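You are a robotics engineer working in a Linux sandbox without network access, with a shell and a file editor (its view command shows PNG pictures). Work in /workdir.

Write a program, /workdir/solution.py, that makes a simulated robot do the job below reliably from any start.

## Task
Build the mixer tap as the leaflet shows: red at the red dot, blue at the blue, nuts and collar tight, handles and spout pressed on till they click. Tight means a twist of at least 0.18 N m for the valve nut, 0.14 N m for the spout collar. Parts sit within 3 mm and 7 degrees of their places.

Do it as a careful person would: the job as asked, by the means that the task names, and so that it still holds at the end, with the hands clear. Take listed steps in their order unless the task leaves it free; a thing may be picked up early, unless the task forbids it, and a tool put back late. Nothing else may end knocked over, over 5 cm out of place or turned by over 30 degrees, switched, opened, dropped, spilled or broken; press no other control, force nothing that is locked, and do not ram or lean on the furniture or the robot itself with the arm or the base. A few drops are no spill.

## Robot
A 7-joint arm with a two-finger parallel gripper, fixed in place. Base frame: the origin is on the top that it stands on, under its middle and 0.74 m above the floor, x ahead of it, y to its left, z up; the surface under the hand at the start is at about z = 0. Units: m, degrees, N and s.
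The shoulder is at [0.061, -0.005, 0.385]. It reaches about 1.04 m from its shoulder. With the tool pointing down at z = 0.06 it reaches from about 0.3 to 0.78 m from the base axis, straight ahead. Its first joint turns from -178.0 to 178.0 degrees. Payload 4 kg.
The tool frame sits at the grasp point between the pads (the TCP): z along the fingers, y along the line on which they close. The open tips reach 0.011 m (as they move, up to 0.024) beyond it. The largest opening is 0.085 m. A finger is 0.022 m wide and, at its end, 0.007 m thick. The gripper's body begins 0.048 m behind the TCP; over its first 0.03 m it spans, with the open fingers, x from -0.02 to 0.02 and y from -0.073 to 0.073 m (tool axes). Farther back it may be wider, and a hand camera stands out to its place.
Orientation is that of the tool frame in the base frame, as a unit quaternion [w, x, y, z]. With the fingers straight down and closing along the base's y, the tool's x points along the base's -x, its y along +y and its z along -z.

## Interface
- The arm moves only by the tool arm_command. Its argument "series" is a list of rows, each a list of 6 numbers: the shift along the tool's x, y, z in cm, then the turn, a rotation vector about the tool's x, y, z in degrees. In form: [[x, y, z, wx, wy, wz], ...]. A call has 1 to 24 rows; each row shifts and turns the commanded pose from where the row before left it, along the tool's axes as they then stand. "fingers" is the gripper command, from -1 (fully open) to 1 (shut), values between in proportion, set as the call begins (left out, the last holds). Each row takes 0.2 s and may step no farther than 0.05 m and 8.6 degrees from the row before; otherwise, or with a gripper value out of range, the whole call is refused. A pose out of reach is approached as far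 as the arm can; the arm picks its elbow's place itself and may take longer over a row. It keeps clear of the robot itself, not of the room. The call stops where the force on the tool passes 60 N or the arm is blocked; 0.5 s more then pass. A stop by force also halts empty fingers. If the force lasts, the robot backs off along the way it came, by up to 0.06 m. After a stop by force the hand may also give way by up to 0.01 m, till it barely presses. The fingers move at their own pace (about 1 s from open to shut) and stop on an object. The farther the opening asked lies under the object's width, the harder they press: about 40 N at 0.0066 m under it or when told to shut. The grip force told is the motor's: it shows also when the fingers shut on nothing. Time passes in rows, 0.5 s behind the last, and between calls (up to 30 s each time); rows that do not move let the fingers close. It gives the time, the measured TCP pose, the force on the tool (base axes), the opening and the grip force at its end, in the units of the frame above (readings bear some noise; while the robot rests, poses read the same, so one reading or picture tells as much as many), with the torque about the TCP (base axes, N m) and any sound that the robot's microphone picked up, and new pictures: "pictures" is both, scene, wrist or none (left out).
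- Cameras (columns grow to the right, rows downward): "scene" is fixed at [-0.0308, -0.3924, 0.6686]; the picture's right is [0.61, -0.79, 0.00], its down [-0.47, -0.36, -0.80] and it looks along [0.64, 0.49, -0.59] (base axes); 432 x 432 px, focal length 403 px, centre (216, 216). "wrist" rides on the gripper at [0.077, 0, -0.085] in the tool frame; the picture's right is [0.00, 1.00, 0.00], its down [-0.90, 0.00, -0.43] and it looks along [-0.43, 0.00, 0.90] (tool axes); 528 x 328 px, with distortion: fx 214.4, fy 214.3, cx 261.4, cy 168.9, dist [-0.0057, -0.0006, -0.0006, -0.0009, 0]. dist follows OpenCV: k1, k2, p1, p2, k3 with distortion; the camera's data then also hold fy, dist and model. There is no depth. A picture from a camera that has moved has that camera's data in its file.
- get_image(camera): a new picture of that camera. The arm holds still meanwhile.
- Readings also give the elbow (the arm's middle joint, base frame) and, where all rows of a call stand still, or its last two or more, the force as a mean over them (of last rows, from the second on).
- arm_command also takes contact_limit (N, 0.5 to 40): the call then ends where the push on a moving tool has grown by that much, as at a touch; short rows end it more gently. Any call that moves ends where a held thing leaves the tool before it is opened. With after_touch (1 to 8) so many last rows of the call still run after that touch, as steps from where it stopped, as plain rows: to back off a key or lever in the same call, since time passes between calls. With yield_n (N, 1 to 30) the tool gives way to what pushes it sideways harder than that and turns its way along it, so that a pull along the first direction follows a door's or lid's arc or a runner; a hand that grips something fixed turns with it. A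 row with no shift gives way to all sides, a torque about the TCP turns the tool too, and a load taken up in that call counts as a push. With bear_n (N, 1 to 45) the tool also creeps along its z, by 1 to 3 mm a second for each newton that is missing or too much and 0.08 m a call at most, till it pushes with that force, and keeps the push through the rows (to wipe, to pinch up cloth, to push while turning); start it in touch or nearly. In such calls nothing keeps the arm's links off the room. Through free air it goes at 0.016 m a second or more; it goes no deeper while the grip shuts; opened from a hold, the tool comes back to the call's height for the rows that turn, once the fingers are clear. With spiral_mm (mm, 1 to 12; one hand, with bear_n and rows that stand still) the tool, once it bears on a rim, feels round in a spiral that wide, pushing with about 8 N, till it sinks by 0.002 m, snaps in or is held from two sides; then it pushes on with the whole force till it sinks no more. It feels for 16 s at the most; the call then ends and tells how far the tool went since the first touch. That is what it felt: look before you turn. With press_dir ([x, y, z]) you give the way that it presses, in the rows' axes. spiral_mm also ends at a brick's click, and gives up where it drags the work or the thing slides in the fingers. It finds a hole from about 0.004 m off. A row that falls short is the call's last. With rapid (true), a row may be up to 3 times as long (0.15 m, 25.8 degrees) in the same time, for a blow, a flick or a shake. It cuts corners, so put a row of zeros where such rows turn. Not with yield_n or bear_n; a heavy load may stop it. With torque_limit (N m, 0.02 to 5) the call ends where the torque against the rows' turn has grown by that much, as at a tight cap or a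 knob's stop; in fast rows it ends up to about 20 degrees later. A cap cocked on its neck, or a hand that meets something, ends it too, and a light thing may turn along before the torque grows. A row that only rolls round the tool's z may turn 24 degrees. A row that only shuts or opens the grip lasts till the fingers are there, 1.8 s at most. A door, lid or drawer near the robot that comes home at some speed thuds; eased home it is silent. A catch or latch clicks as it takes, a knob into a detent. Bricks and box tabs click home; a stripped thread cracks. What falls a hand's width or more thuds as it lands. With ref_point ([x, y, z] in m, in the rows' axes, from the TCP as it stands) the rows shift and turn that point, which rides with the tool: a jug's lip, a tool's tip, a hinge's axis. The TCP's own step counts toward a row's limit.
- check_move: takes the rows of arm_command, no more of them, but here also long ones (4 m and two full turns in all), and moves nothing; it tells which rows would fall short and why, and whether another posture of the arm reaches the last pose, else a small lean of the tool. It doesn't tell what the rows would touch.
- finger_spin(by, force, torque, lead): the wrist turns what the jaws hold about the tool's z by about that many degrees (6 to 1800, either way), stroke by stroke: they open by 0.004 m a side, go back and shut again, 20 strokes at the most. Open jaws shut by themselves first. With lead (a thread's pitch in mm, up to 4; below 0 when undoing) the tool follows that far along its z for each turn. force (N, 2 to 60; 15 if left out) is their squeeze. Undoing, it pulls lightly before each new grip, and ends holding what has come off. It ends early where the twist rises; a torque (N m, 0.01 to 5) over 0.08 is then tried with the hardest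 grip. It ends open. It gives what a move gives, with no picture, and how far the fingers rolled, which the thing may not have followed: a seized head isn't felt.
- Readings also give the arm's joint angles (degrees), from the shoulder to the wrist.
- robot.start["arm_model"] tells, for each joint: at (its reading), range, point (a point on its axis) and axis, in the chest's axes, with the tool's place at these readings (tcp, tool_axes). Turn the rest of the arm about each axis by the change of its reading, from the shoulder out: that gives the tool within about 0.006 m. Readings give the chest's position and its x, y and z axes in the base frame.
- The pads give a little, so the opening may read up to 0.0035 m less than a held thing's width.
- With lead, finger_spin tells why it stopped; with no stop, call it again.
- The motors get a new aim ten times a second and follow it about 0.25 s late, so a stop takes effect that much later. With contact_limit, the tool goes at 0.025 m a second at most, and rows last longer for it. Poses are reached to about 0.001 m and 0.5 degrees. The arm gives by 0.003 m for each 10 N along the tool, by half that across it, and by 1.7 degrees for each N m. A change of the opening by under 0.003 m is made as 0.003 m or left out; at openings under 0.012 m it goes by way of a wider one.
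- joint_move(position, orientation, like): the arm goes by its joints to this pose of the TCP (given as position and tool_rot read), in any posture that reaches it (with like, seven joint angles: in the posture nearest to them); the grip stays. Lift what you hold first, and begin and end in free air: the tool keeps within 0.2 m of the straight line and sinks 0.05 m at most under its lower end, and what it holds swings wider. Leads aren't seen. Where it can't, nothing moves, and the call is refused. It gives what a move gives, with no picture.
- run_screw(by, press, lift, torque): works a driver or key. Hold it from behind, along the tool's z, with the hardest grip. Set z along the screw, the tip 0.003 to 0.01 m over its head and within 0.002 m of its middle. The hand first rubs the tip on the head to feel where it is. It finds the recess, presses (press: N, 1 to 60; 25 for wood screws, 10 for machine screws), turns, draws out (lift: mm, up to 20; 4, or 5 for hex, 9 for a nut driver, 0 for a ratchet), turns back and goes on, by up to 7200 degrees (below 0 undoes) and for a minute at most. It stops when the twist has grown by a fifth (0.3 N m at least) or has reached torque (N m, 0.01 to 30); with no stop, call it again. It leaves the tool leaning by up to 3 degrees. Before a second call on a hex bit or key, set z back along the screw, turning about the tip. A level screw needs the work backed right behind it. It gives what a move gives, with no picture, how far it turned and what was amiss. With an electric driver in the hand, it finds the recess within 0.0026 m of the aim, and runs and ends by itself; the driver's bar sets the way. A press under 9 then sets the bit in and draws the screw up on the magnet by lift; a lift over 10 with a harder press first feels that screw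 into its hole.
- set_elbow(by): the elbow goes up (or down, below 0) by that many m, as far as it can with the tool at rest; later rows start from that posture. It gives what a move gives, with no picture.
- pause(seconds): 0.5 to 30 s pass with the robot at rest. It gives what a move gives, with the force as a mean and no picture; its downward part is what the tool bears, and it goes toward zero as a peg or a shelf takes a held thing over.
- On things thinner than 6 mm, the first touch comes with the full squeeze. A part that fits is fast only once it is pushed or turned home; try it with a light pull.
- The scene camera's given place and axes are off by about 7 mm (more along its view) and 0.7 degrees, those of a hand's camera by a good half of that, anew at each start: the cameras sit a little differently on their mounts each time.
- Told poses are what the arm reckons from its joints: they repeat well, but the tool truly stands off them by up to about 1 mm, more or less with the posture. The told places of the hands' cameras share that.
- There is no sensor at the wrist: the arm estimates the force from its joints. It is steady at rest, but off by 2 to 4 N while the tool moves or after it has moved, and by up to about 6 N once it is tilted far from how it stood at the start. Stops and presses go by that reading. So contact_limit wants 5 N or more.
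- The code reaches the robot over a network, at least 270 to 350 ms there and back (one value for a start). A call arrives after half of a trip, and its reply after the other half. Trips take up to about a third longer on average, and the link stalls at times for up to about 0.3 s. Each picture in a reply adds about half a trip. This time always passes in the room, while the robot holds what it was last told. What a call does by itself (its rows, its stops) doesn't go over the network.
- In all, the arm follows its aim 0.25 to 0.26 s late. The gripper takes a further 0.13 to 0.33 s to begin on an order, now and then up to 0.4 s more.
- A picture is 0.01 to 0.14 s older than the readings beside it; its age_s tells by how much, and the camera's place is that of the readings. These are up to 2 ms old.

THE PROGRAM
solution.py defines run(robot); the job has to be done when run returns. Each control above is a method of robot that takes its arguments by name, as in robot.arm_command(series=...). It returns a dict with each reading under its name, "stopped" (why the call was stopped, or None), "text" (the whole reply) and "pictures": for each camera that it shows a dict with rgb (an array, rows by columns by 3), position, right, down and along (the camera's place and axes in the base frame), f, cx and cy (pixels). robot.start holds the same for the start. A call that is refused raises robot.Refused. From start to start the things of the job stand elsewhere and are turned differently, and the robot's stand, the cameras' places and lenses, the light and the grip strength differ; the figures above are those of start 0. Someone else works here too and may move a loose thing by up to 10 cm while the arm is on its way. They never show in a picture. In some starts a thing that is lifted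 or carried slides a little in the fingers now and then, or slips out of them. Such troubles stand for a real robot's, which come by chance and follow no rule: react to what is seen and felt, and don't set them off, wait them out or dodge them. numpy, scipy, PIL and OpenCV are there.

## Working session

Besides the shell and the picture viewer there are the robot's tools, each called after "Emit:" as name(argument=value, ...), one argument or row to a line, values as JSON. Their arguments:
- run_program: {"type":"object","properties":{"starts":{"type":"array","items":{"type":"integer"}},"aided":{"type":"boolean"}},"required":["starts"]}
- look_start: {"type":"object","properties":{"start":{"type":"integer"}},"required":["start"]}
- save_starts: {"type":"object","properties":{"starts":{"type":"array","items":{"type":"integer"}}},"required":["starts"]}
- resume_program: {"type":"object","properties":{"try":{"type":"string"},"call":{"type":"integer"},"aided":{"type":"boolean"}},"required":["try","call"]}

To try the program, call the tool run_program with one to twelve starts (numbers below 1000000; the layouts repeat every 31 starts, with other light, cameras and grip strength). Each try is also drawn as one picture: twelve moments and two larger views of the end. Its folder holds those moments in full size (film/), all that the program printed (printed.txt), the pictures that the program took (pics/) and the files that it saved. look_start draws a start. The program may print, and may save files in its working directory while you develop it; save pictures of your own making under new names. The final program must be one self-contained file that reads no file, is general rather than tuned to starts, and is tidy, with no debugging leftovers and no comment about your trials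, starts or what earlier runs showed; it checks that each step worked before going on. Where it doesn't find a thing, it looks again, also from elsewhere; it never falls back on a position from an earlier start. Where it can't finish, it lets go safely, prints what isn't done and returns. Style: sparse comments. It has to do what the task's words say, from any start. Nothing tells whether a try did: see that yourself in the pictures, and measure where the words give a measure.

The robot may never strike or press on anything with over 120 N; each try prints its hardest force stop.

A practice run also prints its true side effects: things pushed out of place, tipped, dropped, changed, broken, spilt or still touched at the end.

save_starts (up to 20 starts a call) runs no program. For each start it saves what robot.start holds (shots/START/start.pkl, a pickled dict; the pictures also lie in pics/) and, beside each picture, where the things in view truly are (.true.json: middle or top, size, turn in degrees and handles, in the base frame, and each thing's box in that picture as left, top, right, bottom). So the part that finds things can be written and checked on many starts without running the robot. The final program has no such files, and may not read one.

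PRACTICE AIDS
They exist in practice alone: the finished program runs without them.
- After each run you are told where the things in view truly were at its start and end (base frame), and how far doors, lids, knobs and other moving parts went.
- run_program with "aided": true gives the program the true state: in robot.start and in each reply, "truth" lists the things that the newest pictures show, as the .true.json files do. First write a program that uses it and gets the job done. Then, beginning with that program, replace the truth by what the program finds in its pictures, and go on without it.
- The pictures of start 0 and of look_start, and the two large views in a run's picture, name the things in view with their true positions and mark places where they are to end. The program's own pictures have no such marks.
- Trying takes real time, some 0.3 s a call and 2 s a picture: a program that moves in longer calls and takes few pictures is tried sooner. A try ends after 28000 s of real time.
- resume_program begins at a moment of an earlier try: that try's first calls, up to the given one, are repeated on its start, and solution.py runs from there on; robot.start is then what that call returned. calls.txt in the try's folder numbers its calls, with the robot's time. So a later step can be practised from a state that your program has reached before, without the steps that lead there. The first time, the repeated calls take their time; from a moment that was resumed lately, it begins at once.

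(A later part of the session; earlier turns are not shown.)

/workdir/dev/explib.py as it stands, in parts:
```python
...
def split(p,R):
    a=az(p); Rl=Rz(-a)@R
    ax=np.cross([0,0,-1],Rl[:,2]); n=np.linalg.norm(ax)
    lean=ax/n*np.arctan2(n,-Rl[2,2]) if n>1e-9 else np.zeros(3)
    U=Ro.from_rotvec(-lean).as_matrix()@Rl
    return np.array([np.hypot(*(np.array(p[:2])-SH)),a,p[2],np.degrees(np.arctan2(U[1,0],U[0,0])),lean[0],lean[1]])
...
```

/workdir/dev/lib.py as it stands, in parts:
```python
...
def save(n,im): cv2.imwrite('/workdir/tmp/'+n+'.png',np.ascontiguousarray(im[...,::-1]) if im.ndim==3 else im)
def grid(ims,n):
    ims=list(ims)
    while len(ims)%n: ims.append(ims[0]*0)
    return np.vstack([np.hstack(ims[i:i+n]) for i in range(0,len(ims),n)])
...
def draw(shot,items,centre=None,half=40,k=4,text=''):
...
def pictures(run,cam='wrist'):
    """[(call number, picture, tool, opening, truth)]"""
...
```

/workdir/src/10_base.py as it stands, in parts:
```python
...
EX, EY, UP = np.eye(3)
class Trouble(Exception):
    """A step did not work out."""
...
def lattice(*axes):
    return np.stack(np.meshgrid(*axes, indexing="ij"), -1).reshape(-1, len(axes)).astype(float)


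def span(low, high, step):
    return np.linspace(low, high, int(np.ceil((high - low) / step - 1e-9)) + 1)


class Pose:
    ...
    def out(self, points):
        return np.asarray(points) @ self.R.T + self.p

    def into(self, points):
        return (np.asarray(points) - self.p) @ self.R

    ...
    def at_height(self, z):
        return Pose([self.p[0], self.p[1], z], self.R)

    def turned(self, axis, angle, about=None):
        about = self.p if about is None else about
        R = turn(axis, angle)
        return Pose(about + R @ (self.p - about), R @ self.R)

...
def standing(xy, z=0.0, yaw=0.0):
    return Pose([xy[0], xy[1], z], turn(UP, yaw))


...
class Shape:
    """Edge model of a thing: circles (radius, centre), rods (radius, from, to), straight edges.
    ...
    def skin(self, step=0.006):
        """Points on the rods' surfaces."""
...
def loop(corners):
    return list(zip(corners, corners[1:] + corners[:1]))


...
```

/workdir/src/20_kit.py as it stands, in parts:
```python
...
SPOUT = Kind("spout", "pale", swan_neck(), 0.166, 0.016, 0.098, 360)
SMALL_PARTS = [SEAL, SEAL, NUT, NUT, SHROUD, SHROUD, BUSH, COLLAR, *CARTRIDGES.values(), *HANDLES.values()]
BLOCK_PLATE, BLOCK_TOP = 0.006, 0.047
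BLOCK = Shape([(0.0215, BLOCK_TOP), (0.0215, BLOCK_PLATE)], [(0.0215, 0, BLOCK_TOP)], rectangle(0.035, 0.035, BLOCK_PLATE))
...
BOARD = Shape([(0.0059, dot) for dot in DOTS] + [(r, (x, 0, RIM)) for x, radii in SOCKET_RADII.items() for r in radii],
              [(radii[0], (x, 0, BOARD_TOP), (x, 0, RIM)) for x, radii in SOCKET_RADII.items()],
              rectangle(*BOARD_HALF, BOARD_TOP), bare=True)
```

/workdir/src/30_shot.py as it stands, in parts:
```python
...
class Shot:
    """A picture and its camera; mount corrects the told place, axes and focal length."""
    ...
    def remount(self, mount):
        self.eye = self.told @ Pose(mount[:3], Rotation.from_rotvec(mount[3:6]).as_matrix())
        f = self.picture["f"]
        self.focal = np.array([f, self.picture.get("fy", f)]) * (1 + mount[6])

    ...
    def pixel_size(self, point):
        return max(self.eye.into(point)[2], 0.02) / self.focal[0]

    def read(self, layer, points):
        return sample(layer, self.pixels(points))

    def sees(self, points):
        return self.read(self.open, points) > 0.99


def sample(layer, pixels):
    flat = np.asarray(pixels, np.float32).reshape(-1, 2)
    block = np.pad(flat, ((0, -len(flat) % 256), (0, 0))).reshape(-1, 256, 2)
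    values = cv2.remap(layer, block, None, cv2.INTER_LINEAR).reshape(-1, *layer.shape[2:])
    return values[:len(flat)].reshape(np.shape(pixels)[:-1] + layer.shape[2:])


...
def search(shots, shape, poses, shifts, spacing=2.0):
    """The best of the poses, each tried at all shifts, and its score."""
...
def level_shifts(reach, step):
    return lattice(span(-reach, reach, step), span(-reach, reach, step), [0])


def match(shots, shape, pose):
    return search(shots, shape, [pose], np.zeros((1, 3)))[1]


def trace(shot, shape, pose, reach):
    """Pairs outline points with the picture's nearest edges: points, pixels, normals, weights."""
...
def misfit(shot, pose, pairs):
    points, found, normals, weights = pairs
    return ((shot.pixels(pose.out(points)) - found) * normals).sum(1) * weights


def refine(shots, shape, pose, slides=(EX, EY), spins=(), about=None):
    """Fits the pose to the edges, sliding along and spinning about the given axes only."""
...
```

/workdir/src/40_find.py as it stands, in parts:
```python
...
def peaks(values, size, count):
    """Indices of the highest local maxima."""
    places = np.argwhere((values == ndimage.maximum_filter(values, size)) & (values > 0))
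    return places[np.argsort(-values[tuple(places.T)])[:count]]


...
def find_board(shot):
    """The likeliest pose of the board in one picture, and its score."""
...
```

View /workdir/tmp/a.png

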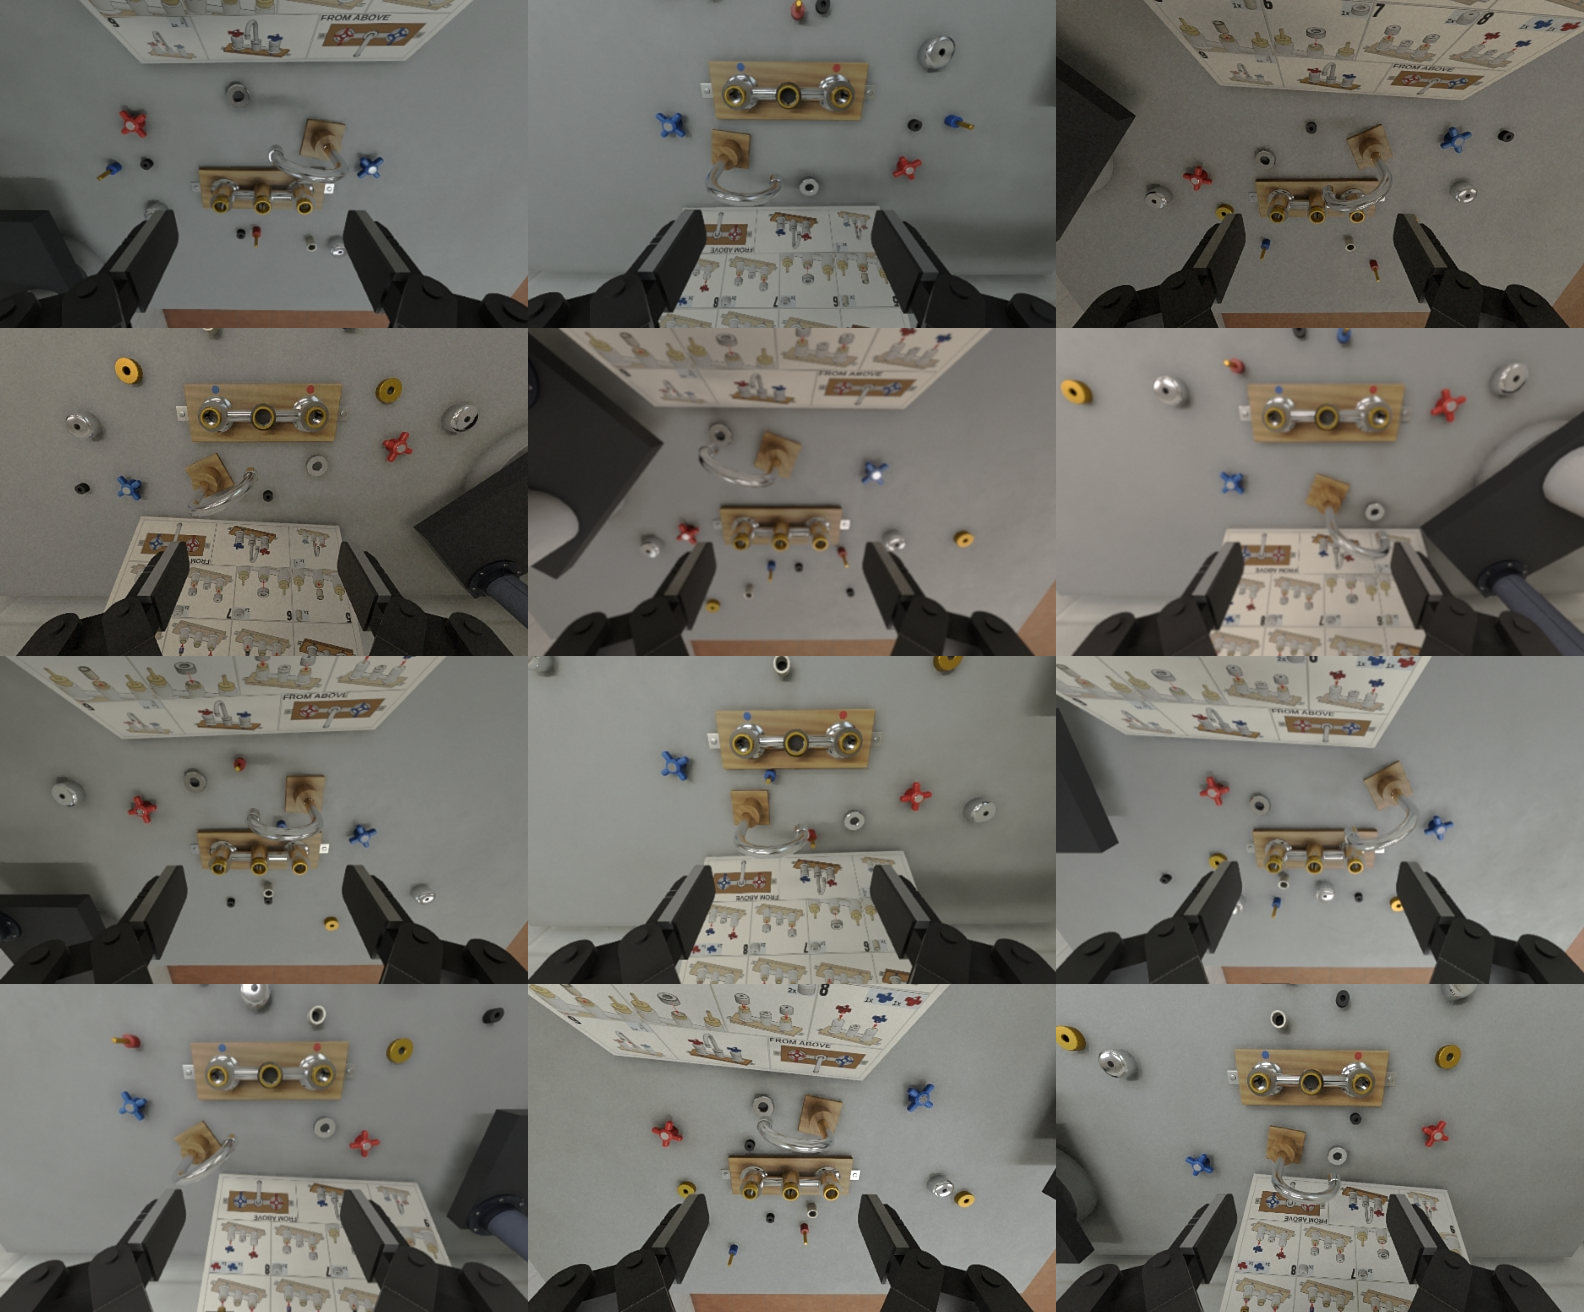

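```bash
cd /workdir && cat >> src/20_kit.py <<'E'
# The leaflet's frame: x along its lower edge, leaning back towards +y.
LEAFLET_CORNERS = [(-0.21, 0, 0.002), (0.21, 0, 0.002), (0.21, 0.139, 0.264), (-0.21, 0.139, 0.264)]
LEAFLET = Shape(lines=loop(LEAFLET_CORNERS))


E
python - <<'E'
p='/workdir/src/20_kit.py'; s=open(p).read()
s=s.replace("bare=True)\n\n\n","bare=True)\n\n"); open(p,'w').write(s)
E
cat >> src/40_find.py <<'E'
def calibrate(shots, board, mount):
    """Fits the hand camera's mount and the board's pose to pictures of the board."""
    fits = []
    for shot in shots:
        pose, _ = search([shot], BOARD, [board.turned(UP, a) for a in (-1.5, 0, 1.5)], level_shifts(0.026, 0.002), 4.0)
        pose = refine([shot], BOARD, pose, (EX, EY, UP), (UP,))
        if match([shot], BOARD, pose) > 0.4:
            fits.append((shot, pose))
    if len(fits) < 4:
        raise Trouble("the board does not show in the hand camera")
    loose = np.array([0.005] * 3 + [0.01] * 3 + [0.01])

    def settle(x):
        for shot, _ in fits:
            shot.remount(x[:7] * loose)
        return standing(x[7:9] / 1000, 0, x[9])

    x = np.r_[mount / loose, 1000 * board.p[:2], board.yaw]
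    for _ in range(3):
        pairs = [(shot, trace(shot, BOARD, pose, 2.0)) for shot, pose in fits]

        def residuals(x):
            pose = settle(x)
            return np.concatenate([misfit(shot, pose, p) for shot, p in pairs] + [0.3 * x[:7]])
        x = least_squares(residuals, x, loss="soft_l1", f_scale=0.3, max_nfev=30).x
        fits = [(shot, settle(x)) for shot, _ in fits]
    return x[:7] * loose, settle(x)


def best_views(shots, point, count=5):
    """The pictures that show a point from nearest by."""
    return sorted((s for s in shots if s.sees(point)), key=lambda s: np.linalg.norm(s.eye.p - point))[:count]


def share(shots, colour, points):
    """How much of what shows at the points is of that colour."""
    seen = sum(s.read(s.open, points).sum() for s in shots)
    return sum(s.read(s.colour[colour] * s.open, points).sum() for s in shots) / max(seen, 1)


def find_leaflet(shots, board):
    behind = board @ standing((0, 0.25))
    views = best_views(shots, behind.p, 6)
    shifts = lattice(span(-0.2, 0.2, 0.05), span(-0.12, 0.15, 0.003), [0]) @ board.R.T
    pose, _ = search(views, Shape(lines=LEAFLET.lines[:1]), [behind.turned(UP, a) for a in span(-15, 15, 1)], shifts, 8.0)
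    shifts = lattice(span(-0.2, 0.2, 0.003), span(-0.09, 0.03, 0.003), [0]) @ pose.R.T
    pose = refine(views, LEAFLET, search(views, LEAFLET, [pose], shifts, 16.0)[0], spins=(UP,))
    return pose, match(views, LEAFLET, pose)


def table_map(shots, board, layer, height):
    """The mean of a picture layer over the table round the board, with the cells' places."""
    xs, ys = span(-0.56, 0.56, 0.003), span(-0.4, 0.4, 0.003)
    cells = board.out(lattice(xs, ys, [height])).reshape(len(xs), len(ys), 3)
    total, weight = 0.0, 1e-6
    for shot in shots:
        pixels = shot.pixels(cells)
        nearness = sample(shot.open, pixels) / np.linalg.norm(cells - shot.eye.p, axis=2) ** 6
        total, weight = total + nearness * sample(layer(shot), pixels), weight + nearness
    return total / weight, cells


def in_block(block, yaw):
    return standing(block.p, BLOCK_PLATE, yaw)


def fit_spout(shots, block):
    """The spout's pose in its block, and its score."""
    views = best_views(shots, block.p + 0.12 * UP, 6)
    if not views:
        return block, 0.0
    pose, _ = search(views, SPOUT.shape, [in_block(block, a) for a in range(0, 360, 4)], level_shifts(0.002, 0.002), 4.0)
    pose = refine(views, SPOUT.shape, pose, spins=(UP,))
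    return pose, match(views, SPOUT.shape, pose)


def find_block(shots, board, bare_table):
    wood, cells = table_map(shots, board, lambda s: s.colour["wood"], BLOCK_PLATE)
    wood = ndimage.gaussian_filter(wood * bare_table(cells), 5)
    best = (None, 0.0)
    for i, j in peaks(wood - 0.25, 15, 6):
        views = best_views(shots, cells[i, j], 4)
        poses = [standing(cells[i, j], 0, a) for a in range(0, 90, 6)]
        pose = refine(views, BLOCK, search(views, BLOCK, poses, level_shifts(0.02, 0.0025), 4.0)[0], spins=(UP,))
        best = max(best, (pose, match(views, BLOCK, pose)), key=lambda found: found[1])
    return best


def likeness(shots, kind, pose):
    """Edge score of a part at a pose, lessened where its colour is missing."""
    wanted = 0.5 if kind.colour in ("pale", "black") else 0.3
    return match(shots, kind.shape, pose) * min(1, share(shots, kind.colour, pose.out(kind.shape.skin())) / wanted)


def fit_standing(shots, kind, near, reach=0.012):
    """The pose of a part that stands on the table near a place, and its likeness."""
    step = np.clip(1.2 * shots[0].pixel_size(near), 0.001, 0.002)
    poses = [standing(near, 0, a) for a in np.arange(0, kind.period or 1, 10)]
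    pose, _ = search(shots, kind.shape, poses, level_shifts(reach, step), 3.0)
    pose = refine(shots, kind.shape, pose, spins=(UP,) if kind.period else ())
    return pose, likeness(shots, kind, pose)


def busy_spots(shots, board, bare_table, count):
    busy, cells = table_map(shots, board, lambda s: s.busy, 0.012)
    bare = bare_table(cells).astype(float)

    def spread(width):
        return ndimage.gaussian_filter(busy * bare, width) / np.maximum(ndimage.gaussian_filter(bare, width), 0.7)
    return [cells[i, j] for i, j in peaks((spread(3.5) - 0.8 * spread(9)) * bare, 11, count)]


E
cat > tmp/t.py <<'E'
import sys; sys.path.insert(0,'/workdir/dev')
from lib import *
ims=[]
ALL=pickle.load(open('tmp/all.pkl','rb'))
KINDS=list(dict.fromkeys(SMALL_PARTS))
for r in sorted(glob.glob('runs/013*')):
    P=pictures(r)[1:]; t=time.time(); T=ALL[int(r.split('start')[1])%31]
    board,_=find_board(Shot(pictures(r,'scene')[0][1]))
    m,board=calibrate([Shot(p[1],None,p[2],p[3]) for p in P],board.at_height(0),np.zeros(7))
    S=[Shot(p[1],m,p[2],p[3]) for p in P]
    print(r,m*1e3,board.p,board.yaw,np.round([match([s],BOARD,board) for s in S],2),time.time()-t)
    lf,sc=find_leaflet(S,board); print('leaflet',lf.out([0,.0965,0]),lf.yaw,sc,time.time()-t)
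    def bare(c):
        q=board.into(c); l=lf.into(c)
        return ~((abs(q[...,0])<0.126)&(abs(q[...,1])<0.047)|(abs(q[...,0])<0.142)&(abs(q[...,1])<0.012)|(abs(l[...,0])<0.215)&(l[...,1]>-0.005)|(np.hypot(c[...,0]-0.0,c[...,1])<0.11))
    bl,sc=find_block(S,board,bare); sp,sc2=fit_spout(S,bl); print('block',bl.p,bl.yaw,sc,'spout',sp.out([.046,0,0]),sp.yaw+90,sc2,time.time()-t)
    bare2=lambda c: bare(c)&(abs(bl.into(c)[...,:2]).max(-1)>0.037)
    for k,c in enumerate(busy_spots(S,board,bare2,22)):
        V=best_views(S,c,4)
        if not V: continue
        F=[fit_standing(V,K,c) for K in KINDS]; o=np.argsort([-f[1] for f in F])
        tt=min(T,key=lambda t:np.hypot(*(t['centre'][:2]-c[:2]))); d=np.hypot(*(tt['centre'][:2]-c[:2]))
        if d<0.02 or F[o[0]][1]>0.22: print('  ',k,'%-16s'%(tt['name'] if d<0.02 else '-'),round(d*1e3),KINDS[o[0]].name,'%.2f'%F[o[0]][1],KINDS[o[1]].name,'%.2f'%F[o[1]][1],np.round((F[o[0]][0].p[:2]-tt['centre'][:2])*1e3,1))
    print(time.time()-t)
    ims.append(draw(S[9],[(BOARD,board),(LEAFLET,lf),(BLOCK,bl),(SPOUT.shape,sp)],k=1))
save('a',grid(ims,3))
E
python tmp/t.py
```

```text
runs/013_start0 [ 2.967   1.6901  9.645   1.4258 -2.2423 -2.4727  3.0266] [0.5109 0.2286 0.    ] -0.05247097791683056 [0.77 0.74 0.74 0.7  0.74 0.82 0.83 0.79 0.74 0.69 0.76 0.82] 2.5024285316467285
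leaflet [0.5229 0.5582 0.    ] 1.0062202444432722 0.8892919263541522 3.5055861473083496
block [0.6188 0.3331 0.    ] 84.78602175317518 0.48156359318715325 spout [0.5714 0.3387 0.006 ] 263.4887755248639 0.4641154636587548 5.807621240615845
   0 valve nut        6 nut 0.89 collar 0.59 [-0.1 -0.7]
   1 blue cartridge   5 blue cartridge 0.66 bush 0.48 [ 0.5 -1.1]
   2 valve shroud     5 shroud 0.48 collar 0.43 [-0.2  0.6]
   3 blue tap handle  2 blue handle 0.64 bush 0.37 [ 0.1 -1.2]
   4 spout bush       4 bush 0.69 collar 0.36 [ 0.4 -0.4]
   5 red tap handle   9 red handle 0.66 shroud 0.23 [ 0.4 -0.7]
   7 red cartridge    2 red cartridge 0.62 bush 0.49 [ 0.  -0.9]
   8 seat seal        2 seal 0.83 bush 0.43 [-0.  -0.5]
   10 valve nut        4 nut 0.87 collar 0.64 [ 1.4 -1. ]
   19 seat seal        2 seal 0.83 bush 0.46 [ 0.4 -0.1]
   21 valve shroud     6 shroud 0.56 collar 0.39 [ 1.2 -1. ]
20.03384304046631
runs/013_start12 [ 0.7431 -4.4219 -4.598  -4.5353  2.1765 -0.037   7.6407] [0.4463 0.2767 0.    ] 45.07616497981599 [0.67 0.66 0.65 0.65 0.59 0.69 0.74 0.69 0.64 0.66 0.67 0.71] 2.3597500324249268
leaflet [0.2636 0.5312 0.    ] 41.55201837517411 0.6855754605973502 2.98960018157959
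block [0.4385 0.4281 0.    ] 72.7451264482594 0.35650490923155587 spout [0.422  0.3835 0.006 ] -19.30461733326119 0.40235183557390297 4.793208837509155
   1 blue cartridge   2 blue cartridge 0.60 bush 0.41 [1. 1.]
   2 valve nut        2 nut 0.86 collar 0.47 [0.4 1. ]
   3 blue tap handle  3 blue handle 0.52 blue cartridge 0.24 [0.2 0.6]
   4 valve shroud     6 shroud 0.47 collar 0.29 [-0.7  1.4]
   5 seat seal        3 seal 0.80 bush 0.35 [0.8 1.2]
   6 spout bush       4 bush 0.68 collar 0.24 [0.5 0.9]
   7 red cartridge    3 red cartridge 0.68 bush 0.46 [-0.2  1.2]
   8 red tap handle   4 red handle 0.60 collar 0.19 [1.2 0.7]
   9 valve nut        4 nut 0.86 collar 0.52 [1.5 1.1]
   11 seat seal        2 seal 0.80 bush 0.37 [0.3 0.3]
11.602314949035645
runs/013_start30 [ 2.1719 -3.0347 -5.7642  2.0627  3.8679 -2.0048  5.0416] [0.3756 0.2051 0.    ] 45.00020028136891 [0.73 0.7  0.71 0.69 0.69 0.78 0.8  0.74 0.72 0.71 0.58 0.8 ] 1.8127050399780273
leaflet [0.1436 0.4407 0.    ] 44.6488641425965 0.8513341799107643 2.432206630706787
block [0.2642 0.3081 0.    ] 24.24106860669877 0.4591344068747439 spout [0.2219 0.2884 0.006 ] -64.68161500846855 0.47132428364732715 3.9803786277770996
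   0 spout bush       2 bush 0.63 collar 0.33 [3.8 1.5]
   1 seat seal        1 seal 0.76 bush 0.41 [0.9 0.8]
   2 valve nut        4 nut 0.88 collar 0.64 [ 0.5 -0.4]
   3 seat seal        0 seal 0.82 bush 0.55 [0.1 0.2]
   4 blue cartridge   2 blue cartridge 0.57 bush 0.49 [0.6 0.5]
   5 valve nut        5 nut 0.83 collar 0.59 [0.6 0.7]
   6 red cartridge    2 red cartridge 0.60 bush 0.42 [ 0.3 -0.2]
   7 valve shroud     5 shroud 0.53 collar 0.45 [-0.1 -0.2]
   8 blue tap handle  5 blue handle 0.60 bush 0.31 [ 0.3 -0.1]
   9 red tap handle   5 red handle 0.54 collar 0.30 [0.4 0.1]
10.873339176177979
runs/013_start7 [ 0.913   1.1674  2.2012  1.4807 -2.6763  4.9644  3.2917] [0.4609 0.2801 0.    ] -0.10480852665225221 [0.79 0.75 0.74 0.71 0.76 0.84 0.85 0.79 0.76 0.68 0.72 0.77] 1.826185703277588
leaflet [0.4398 0.6017 0.    ] 1.4882835890363681 0.8472731071843275 2.494572877883911
block [0.5458 0.4003 0.    ] 1.7943498338616972 0.4997721253212476 spout [0.498 0.4   0.006] -89.62253168465867 0.5232363199198763 4.190075635910034
   0 valve nut        5 nut 0.91 collar 0.53 [0.2 0.6]
   1 seat seal        3 seal 0.81 bush 0.45 [-0.   0.4]
   2 blue tap handle  3 blue handle 0.60 bush 0.44 [0.9 0.8]
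   4 blue cartridge   2 blue cartridge 0.61 bush 0.32 [0.8 0.2]
   5 valve shroud     3 shroud 0.50 collar 0.36 [-0.2  0.7]
   6 red tap handle   7 red handle 0.58 shroud 0.26 [0.7 0.8]
   7 valve nut        8 nut 0.90 collar 0.63 [0.4 0.8]
   8 seat seal        4 seal 0.84 bush 0.39 [0.4 0.7]
   9 spout bush       6 bush 0.70 collar 0.39 [0.8 1.4]
   19 spout collar     2 collar 0.75 shroud 0.52 [0.1 0. ]
   20 red cartridge    1 red cartridge 0.59 bush 0.36 [0.9 0.6]
   21 -                410 seal 0.24 shroud 0.19 [-334.9 -228.7]
13.342023611068726
runs/013_start8 [  2.708    1.6831   1.2424  -3.1964 -10.3869  -0.7879   4.7976] [0.1714 0.5604 0.    ] 89.92901889878283 [0.77 0.74 0.74 0.74 0.73 0.81 0.84 0.77 0.69 0.73 0.75 0.81] 1.8205482959747314
leaflet [-0.1365  0.4591  0.    ] 86.7690980267291 0.8882275481739407 2.465222120285034
block [0.0394 0.6963 0.    ] 31.088414992501168 0.4161056771956419 spout [0.0629 0.6556 0.006 ] 31.008305791916612 0.4723548945498003 4.027650356292725
   0 red cartridge    3 red cartridge 0.66 bush 0.46 [0.8 0.3]
   1 seat seal        3 seal 0.81 collar 0.37 [0.7 0.3]
   3 blue cartridge   3 blue cartridge 0.68 bush 0.48 [0.3 0.4]
   4 seat seal        2 seal 0.83 bush 0.59 [ 0.8 -0.1]
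   6 blue tap handle  3 blue handle 0.64 collar 0.30 [ 1.6 -0.3]
   8 red tap handle   8 red handle 0.63 bush 0.27 [ 0.7 -0.1]
   9 valve nut        7 nut 0.89 collar 0.61 [ 1.7 -0.3]
   10 valve nut        3 nut 0.91 collar 0.68 [1.2 0.3]
   11 spout bush       3 bush 0.69 collar 0.35 [0.6 0.1]
   12 valve shroud     5 shroud 0.56 collar 0.44 [ 1.  -0.2]
   15 valve shroud     5 shroud 0.58 collar 0.52 [0.6 0.1]
13.593271255493164
runs/013_start9 [ 5.082  -1.079  -2.2995 -0.1827  1.5453 -2.2338  4.194 ] [0.5901 0.2205 0.    ] 179.95133516740088 [0.79 0.74 0.7  0.7  0.73 0.8  0.83 0.77 0.73 0.76 0.72 0.75] 1.937185525894165
leaflet [ 0.6678 -0.086   0.    ] 174.8789527198063 0.7654158930134259 2.572866678237915
block [0.537  0.0949 0.    ] 80.31624019506066 0.45355747418713005 spout [0.5831 0.0855 0.006 ] 79.44753308992394 0.4731871217824453 4.14433479309082
   0 -                270 bush 0.22 shroud 0.11 [194.6 168.3]
   1 blue cartridge   3 blue cartridge 0.67 bush 0.43 [1.1 0. ]
   2 red cartridge    3 red cartridge 0.63 bush 0.46 [ 0.8 -0.1]
   3 valve shroud     4 shroud 0.51 collar 0.39 [ 2.2 -0.5]
   4 blue tap handle  4 blue handle 0.60 shroud 0.24 [0.5 0. ]
   5 red tap handle   6 red handle 0.64 shroud 0.25 [0.  0.2]
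   6 seat seal        2 seal 0.87 bush 0.60 [ 0.2 -0.2]
   8 spout bush       2 bush 0.67 seal 0.34 [0.1 0.1]
   9 valve nut        4 nut 0.88 collar 0.48 [0.6 0.7]
   16 valve nut        11 nut 0.89 collar 0.59 [-0.  0.]
   21 valve shroud     10 shroud 0.64 collar 0.35 [0.2 0.4]
10.954969882965088
```

View /workdir/tmp/a.png

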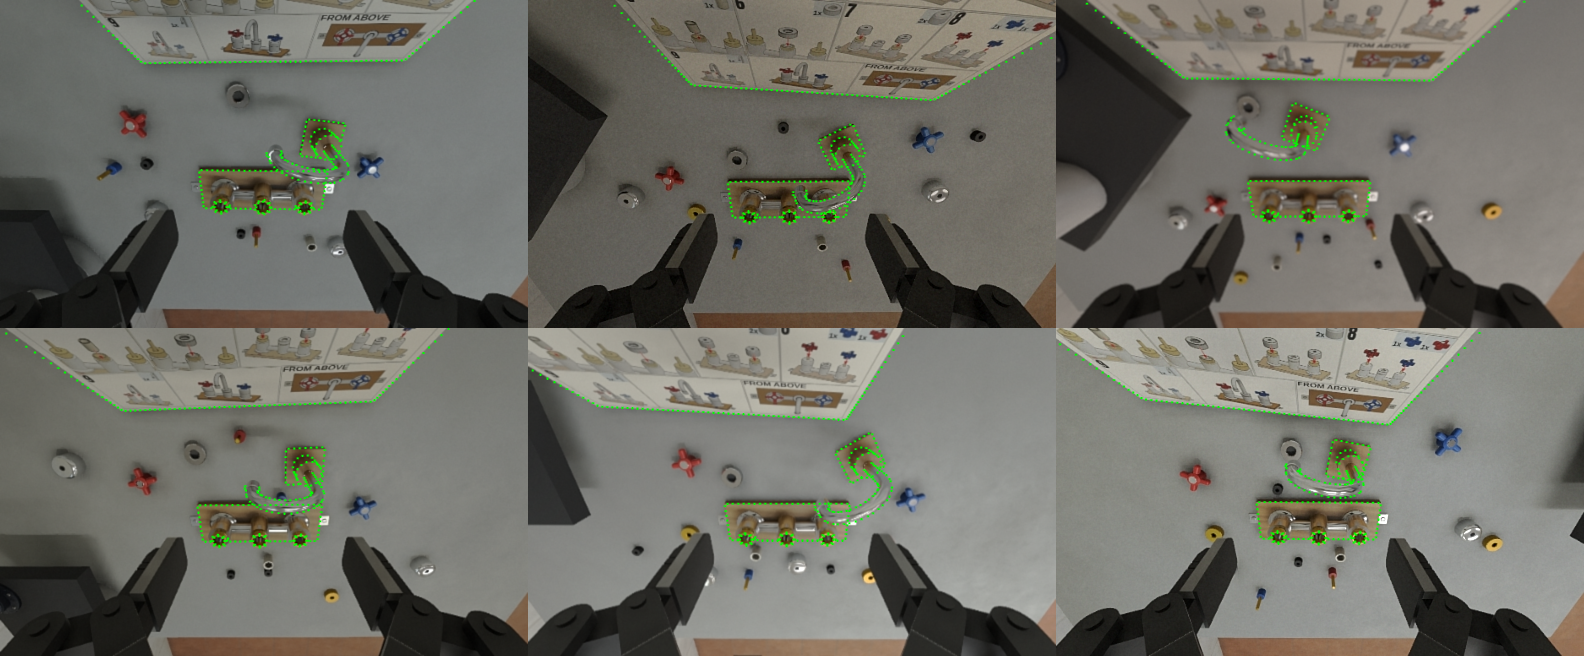

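```bash
cd /workdir && cat > tmp/t.py <<'E'
import sys; sys.path.insert(0,'/workdir/dev')
from lib import *
ims=[]
ALL=pickle.load(open('tmp/all.pkl','rb'))
KINDS=list(dict.fromkeys(SMALL_PARTS))
import os
C=pickle.load(open('tmp/c.pkl','rb')) if os.path.exists('tmp/c.pkl') else {}
for r in sorted(glob.glob('runs/013*')):
    P=pictures(r)[1:]; t=time.time(); T=ALL[int(r.split('start')[1])%31]
    if r not in C:
        board,_=find_board(Shot(pictures(r,'scene')[0][1]))
        m,board=calibrate([Shot(p[1],None,p[2],p[3]) for p in P],board.at_height(0),np.zeros(7))
        S=[Shot(p[1],m,p[2],p[3]) for p in P]
        lf,sc=find_leaflet(S,board); C[r]=(m,board.p,board.R,lf.p,lf.R)
    m=C[r][0];board=Pose(*C[r][1:3]);lf=Pose(*C[r][3:5]);S=[Shot(p[1],m,p[2],p[3]) for p in P]
    def bare(c):
        q=board.into(c); l=lf.into(c)
        return ~((abs(q[...,0])<0.126)&(abs(q[...,1])<0.047)|(abs(q[...,0])<0.142)&(abs(q[...,1])<0.012)|(abs(l[...,0])<0.215)&(l[...,1]>-0.005)|(np.hypot(c[...,0]-0.0,c[...,1])<0.11))
    def iso(s):
        g=lambda a:cv2.GaussianBlur(a,(0,0),6)
        return np.log(np.maximum(g(s.busy**2)-np.linalg.norm(g(s.edge*s.busy[...,None]),axis=2),0.01))
    v,cells=table_map(S,board,iso,0.012); v=np.exp(v); v=ndimage.gaussian_filter(v*bare(cells),1.5)
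    pk=[cells[i,j] for i,j in peaks(v,11,60)]
    out=[]
    for tt in T:
        if tt['name'] in('leaflet','swan spout','spout block'): continue
        d=[np.hypot(*(tt['centre'][:2]-c[:2])) for c in pk]; out.append((int(np.argmin(d)),round(min(d)*1e3),tt['name'][-4:]))
    print(r,sorted(out))
    ims.append(cv2.resize(np.clip(v.T[::-1]*600,0,255).astype(np.uint8),None,fx=1.4,fy=1.4))
save('a',grid(ims,3)); pickle.dump(C,open('tmp/c.pkl','wb'))
E
python tmp/t.py
```

```text
runs/013_start0 [(21, 441, 'ndle'), (21, 580, 'llar'), (21, 767, 'ndle'), (21, 796, 'seal'), (21, 858, 'idge'), (30, 281, ' nut'), (30, 397, 'roud'), (30, 459, 'bush'), (30, 581, 'idge'), (30, 609, 'seal'), (30, 772, ' nut'), (30, 796, 'roud')]
runs/013_start12 [(4, 2, 'ndle'), (5, 5, 'ndle'), (6, 2, ' nut'), (7, 2, ' nut'), (8, 3, 'bush'), (9, 2, 'roud'), (10, 4, 'roud'), (11, 1, 'seal'), (12, 2, 'idge'), (13, 3, 'idge'), (14, 2, 'seal'), (15, 2, 'llar')]
runs/013_start30 [(45, 656, 'seal'), (51, 305, ' nut'), (51, 368, 'roud'), (51, 423, 'bush'), (51, 448, 'ndle'), (51, 511, 'idge'), (51, 564, 'seal'), (51, 668, 'llar'), (51, 672, 'idge'), (51, 785, 'roud'), (51, 808, 'ndle'), (51, 931, ' nut')]
runs/013_start7 [(28, 561, 'idge'), (28, 649, 'llar'), (28, 764, 'ndle'), (28, 879, 'roud'), (51, 263, 'roud'), (51, 342, ' nut'), (51, 523, 'seal'), (51, 540, 'bush'), (51, 603, 'seal'), (51, 758, ' nut'), (52, 441, 'ndle'), (52, 549, 'idge')]
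runs/013_start8 [(38, 366, ' nut'), (38, 421, 'idge'), (38, 456, 'seal'), (38, 535, 'roud'), (38, 625, 'idge'), (38, 631, 'bush'), (38, 717, 'roud'), (38, 778, ' nut'), (38, 880, 'seal'), (39, 389, 'ndle'), (39, 647, 'llar'), (39, 708, 'ndle')]
runs/013_start9 [(1, 334, 'roud'), (1, 350, 'idge'), (1, 402, ' nut'), (1, 482, 'seal'), (1, 512, 'ndle'), (1, 540, 'idge'), (1, 575, 'seal'), (1, 579, 'bush'), (1, 653, 'llar'), (1, 851, 'roud'), (1, 864, 'ndle'), (1, 902, ' nut')]
```

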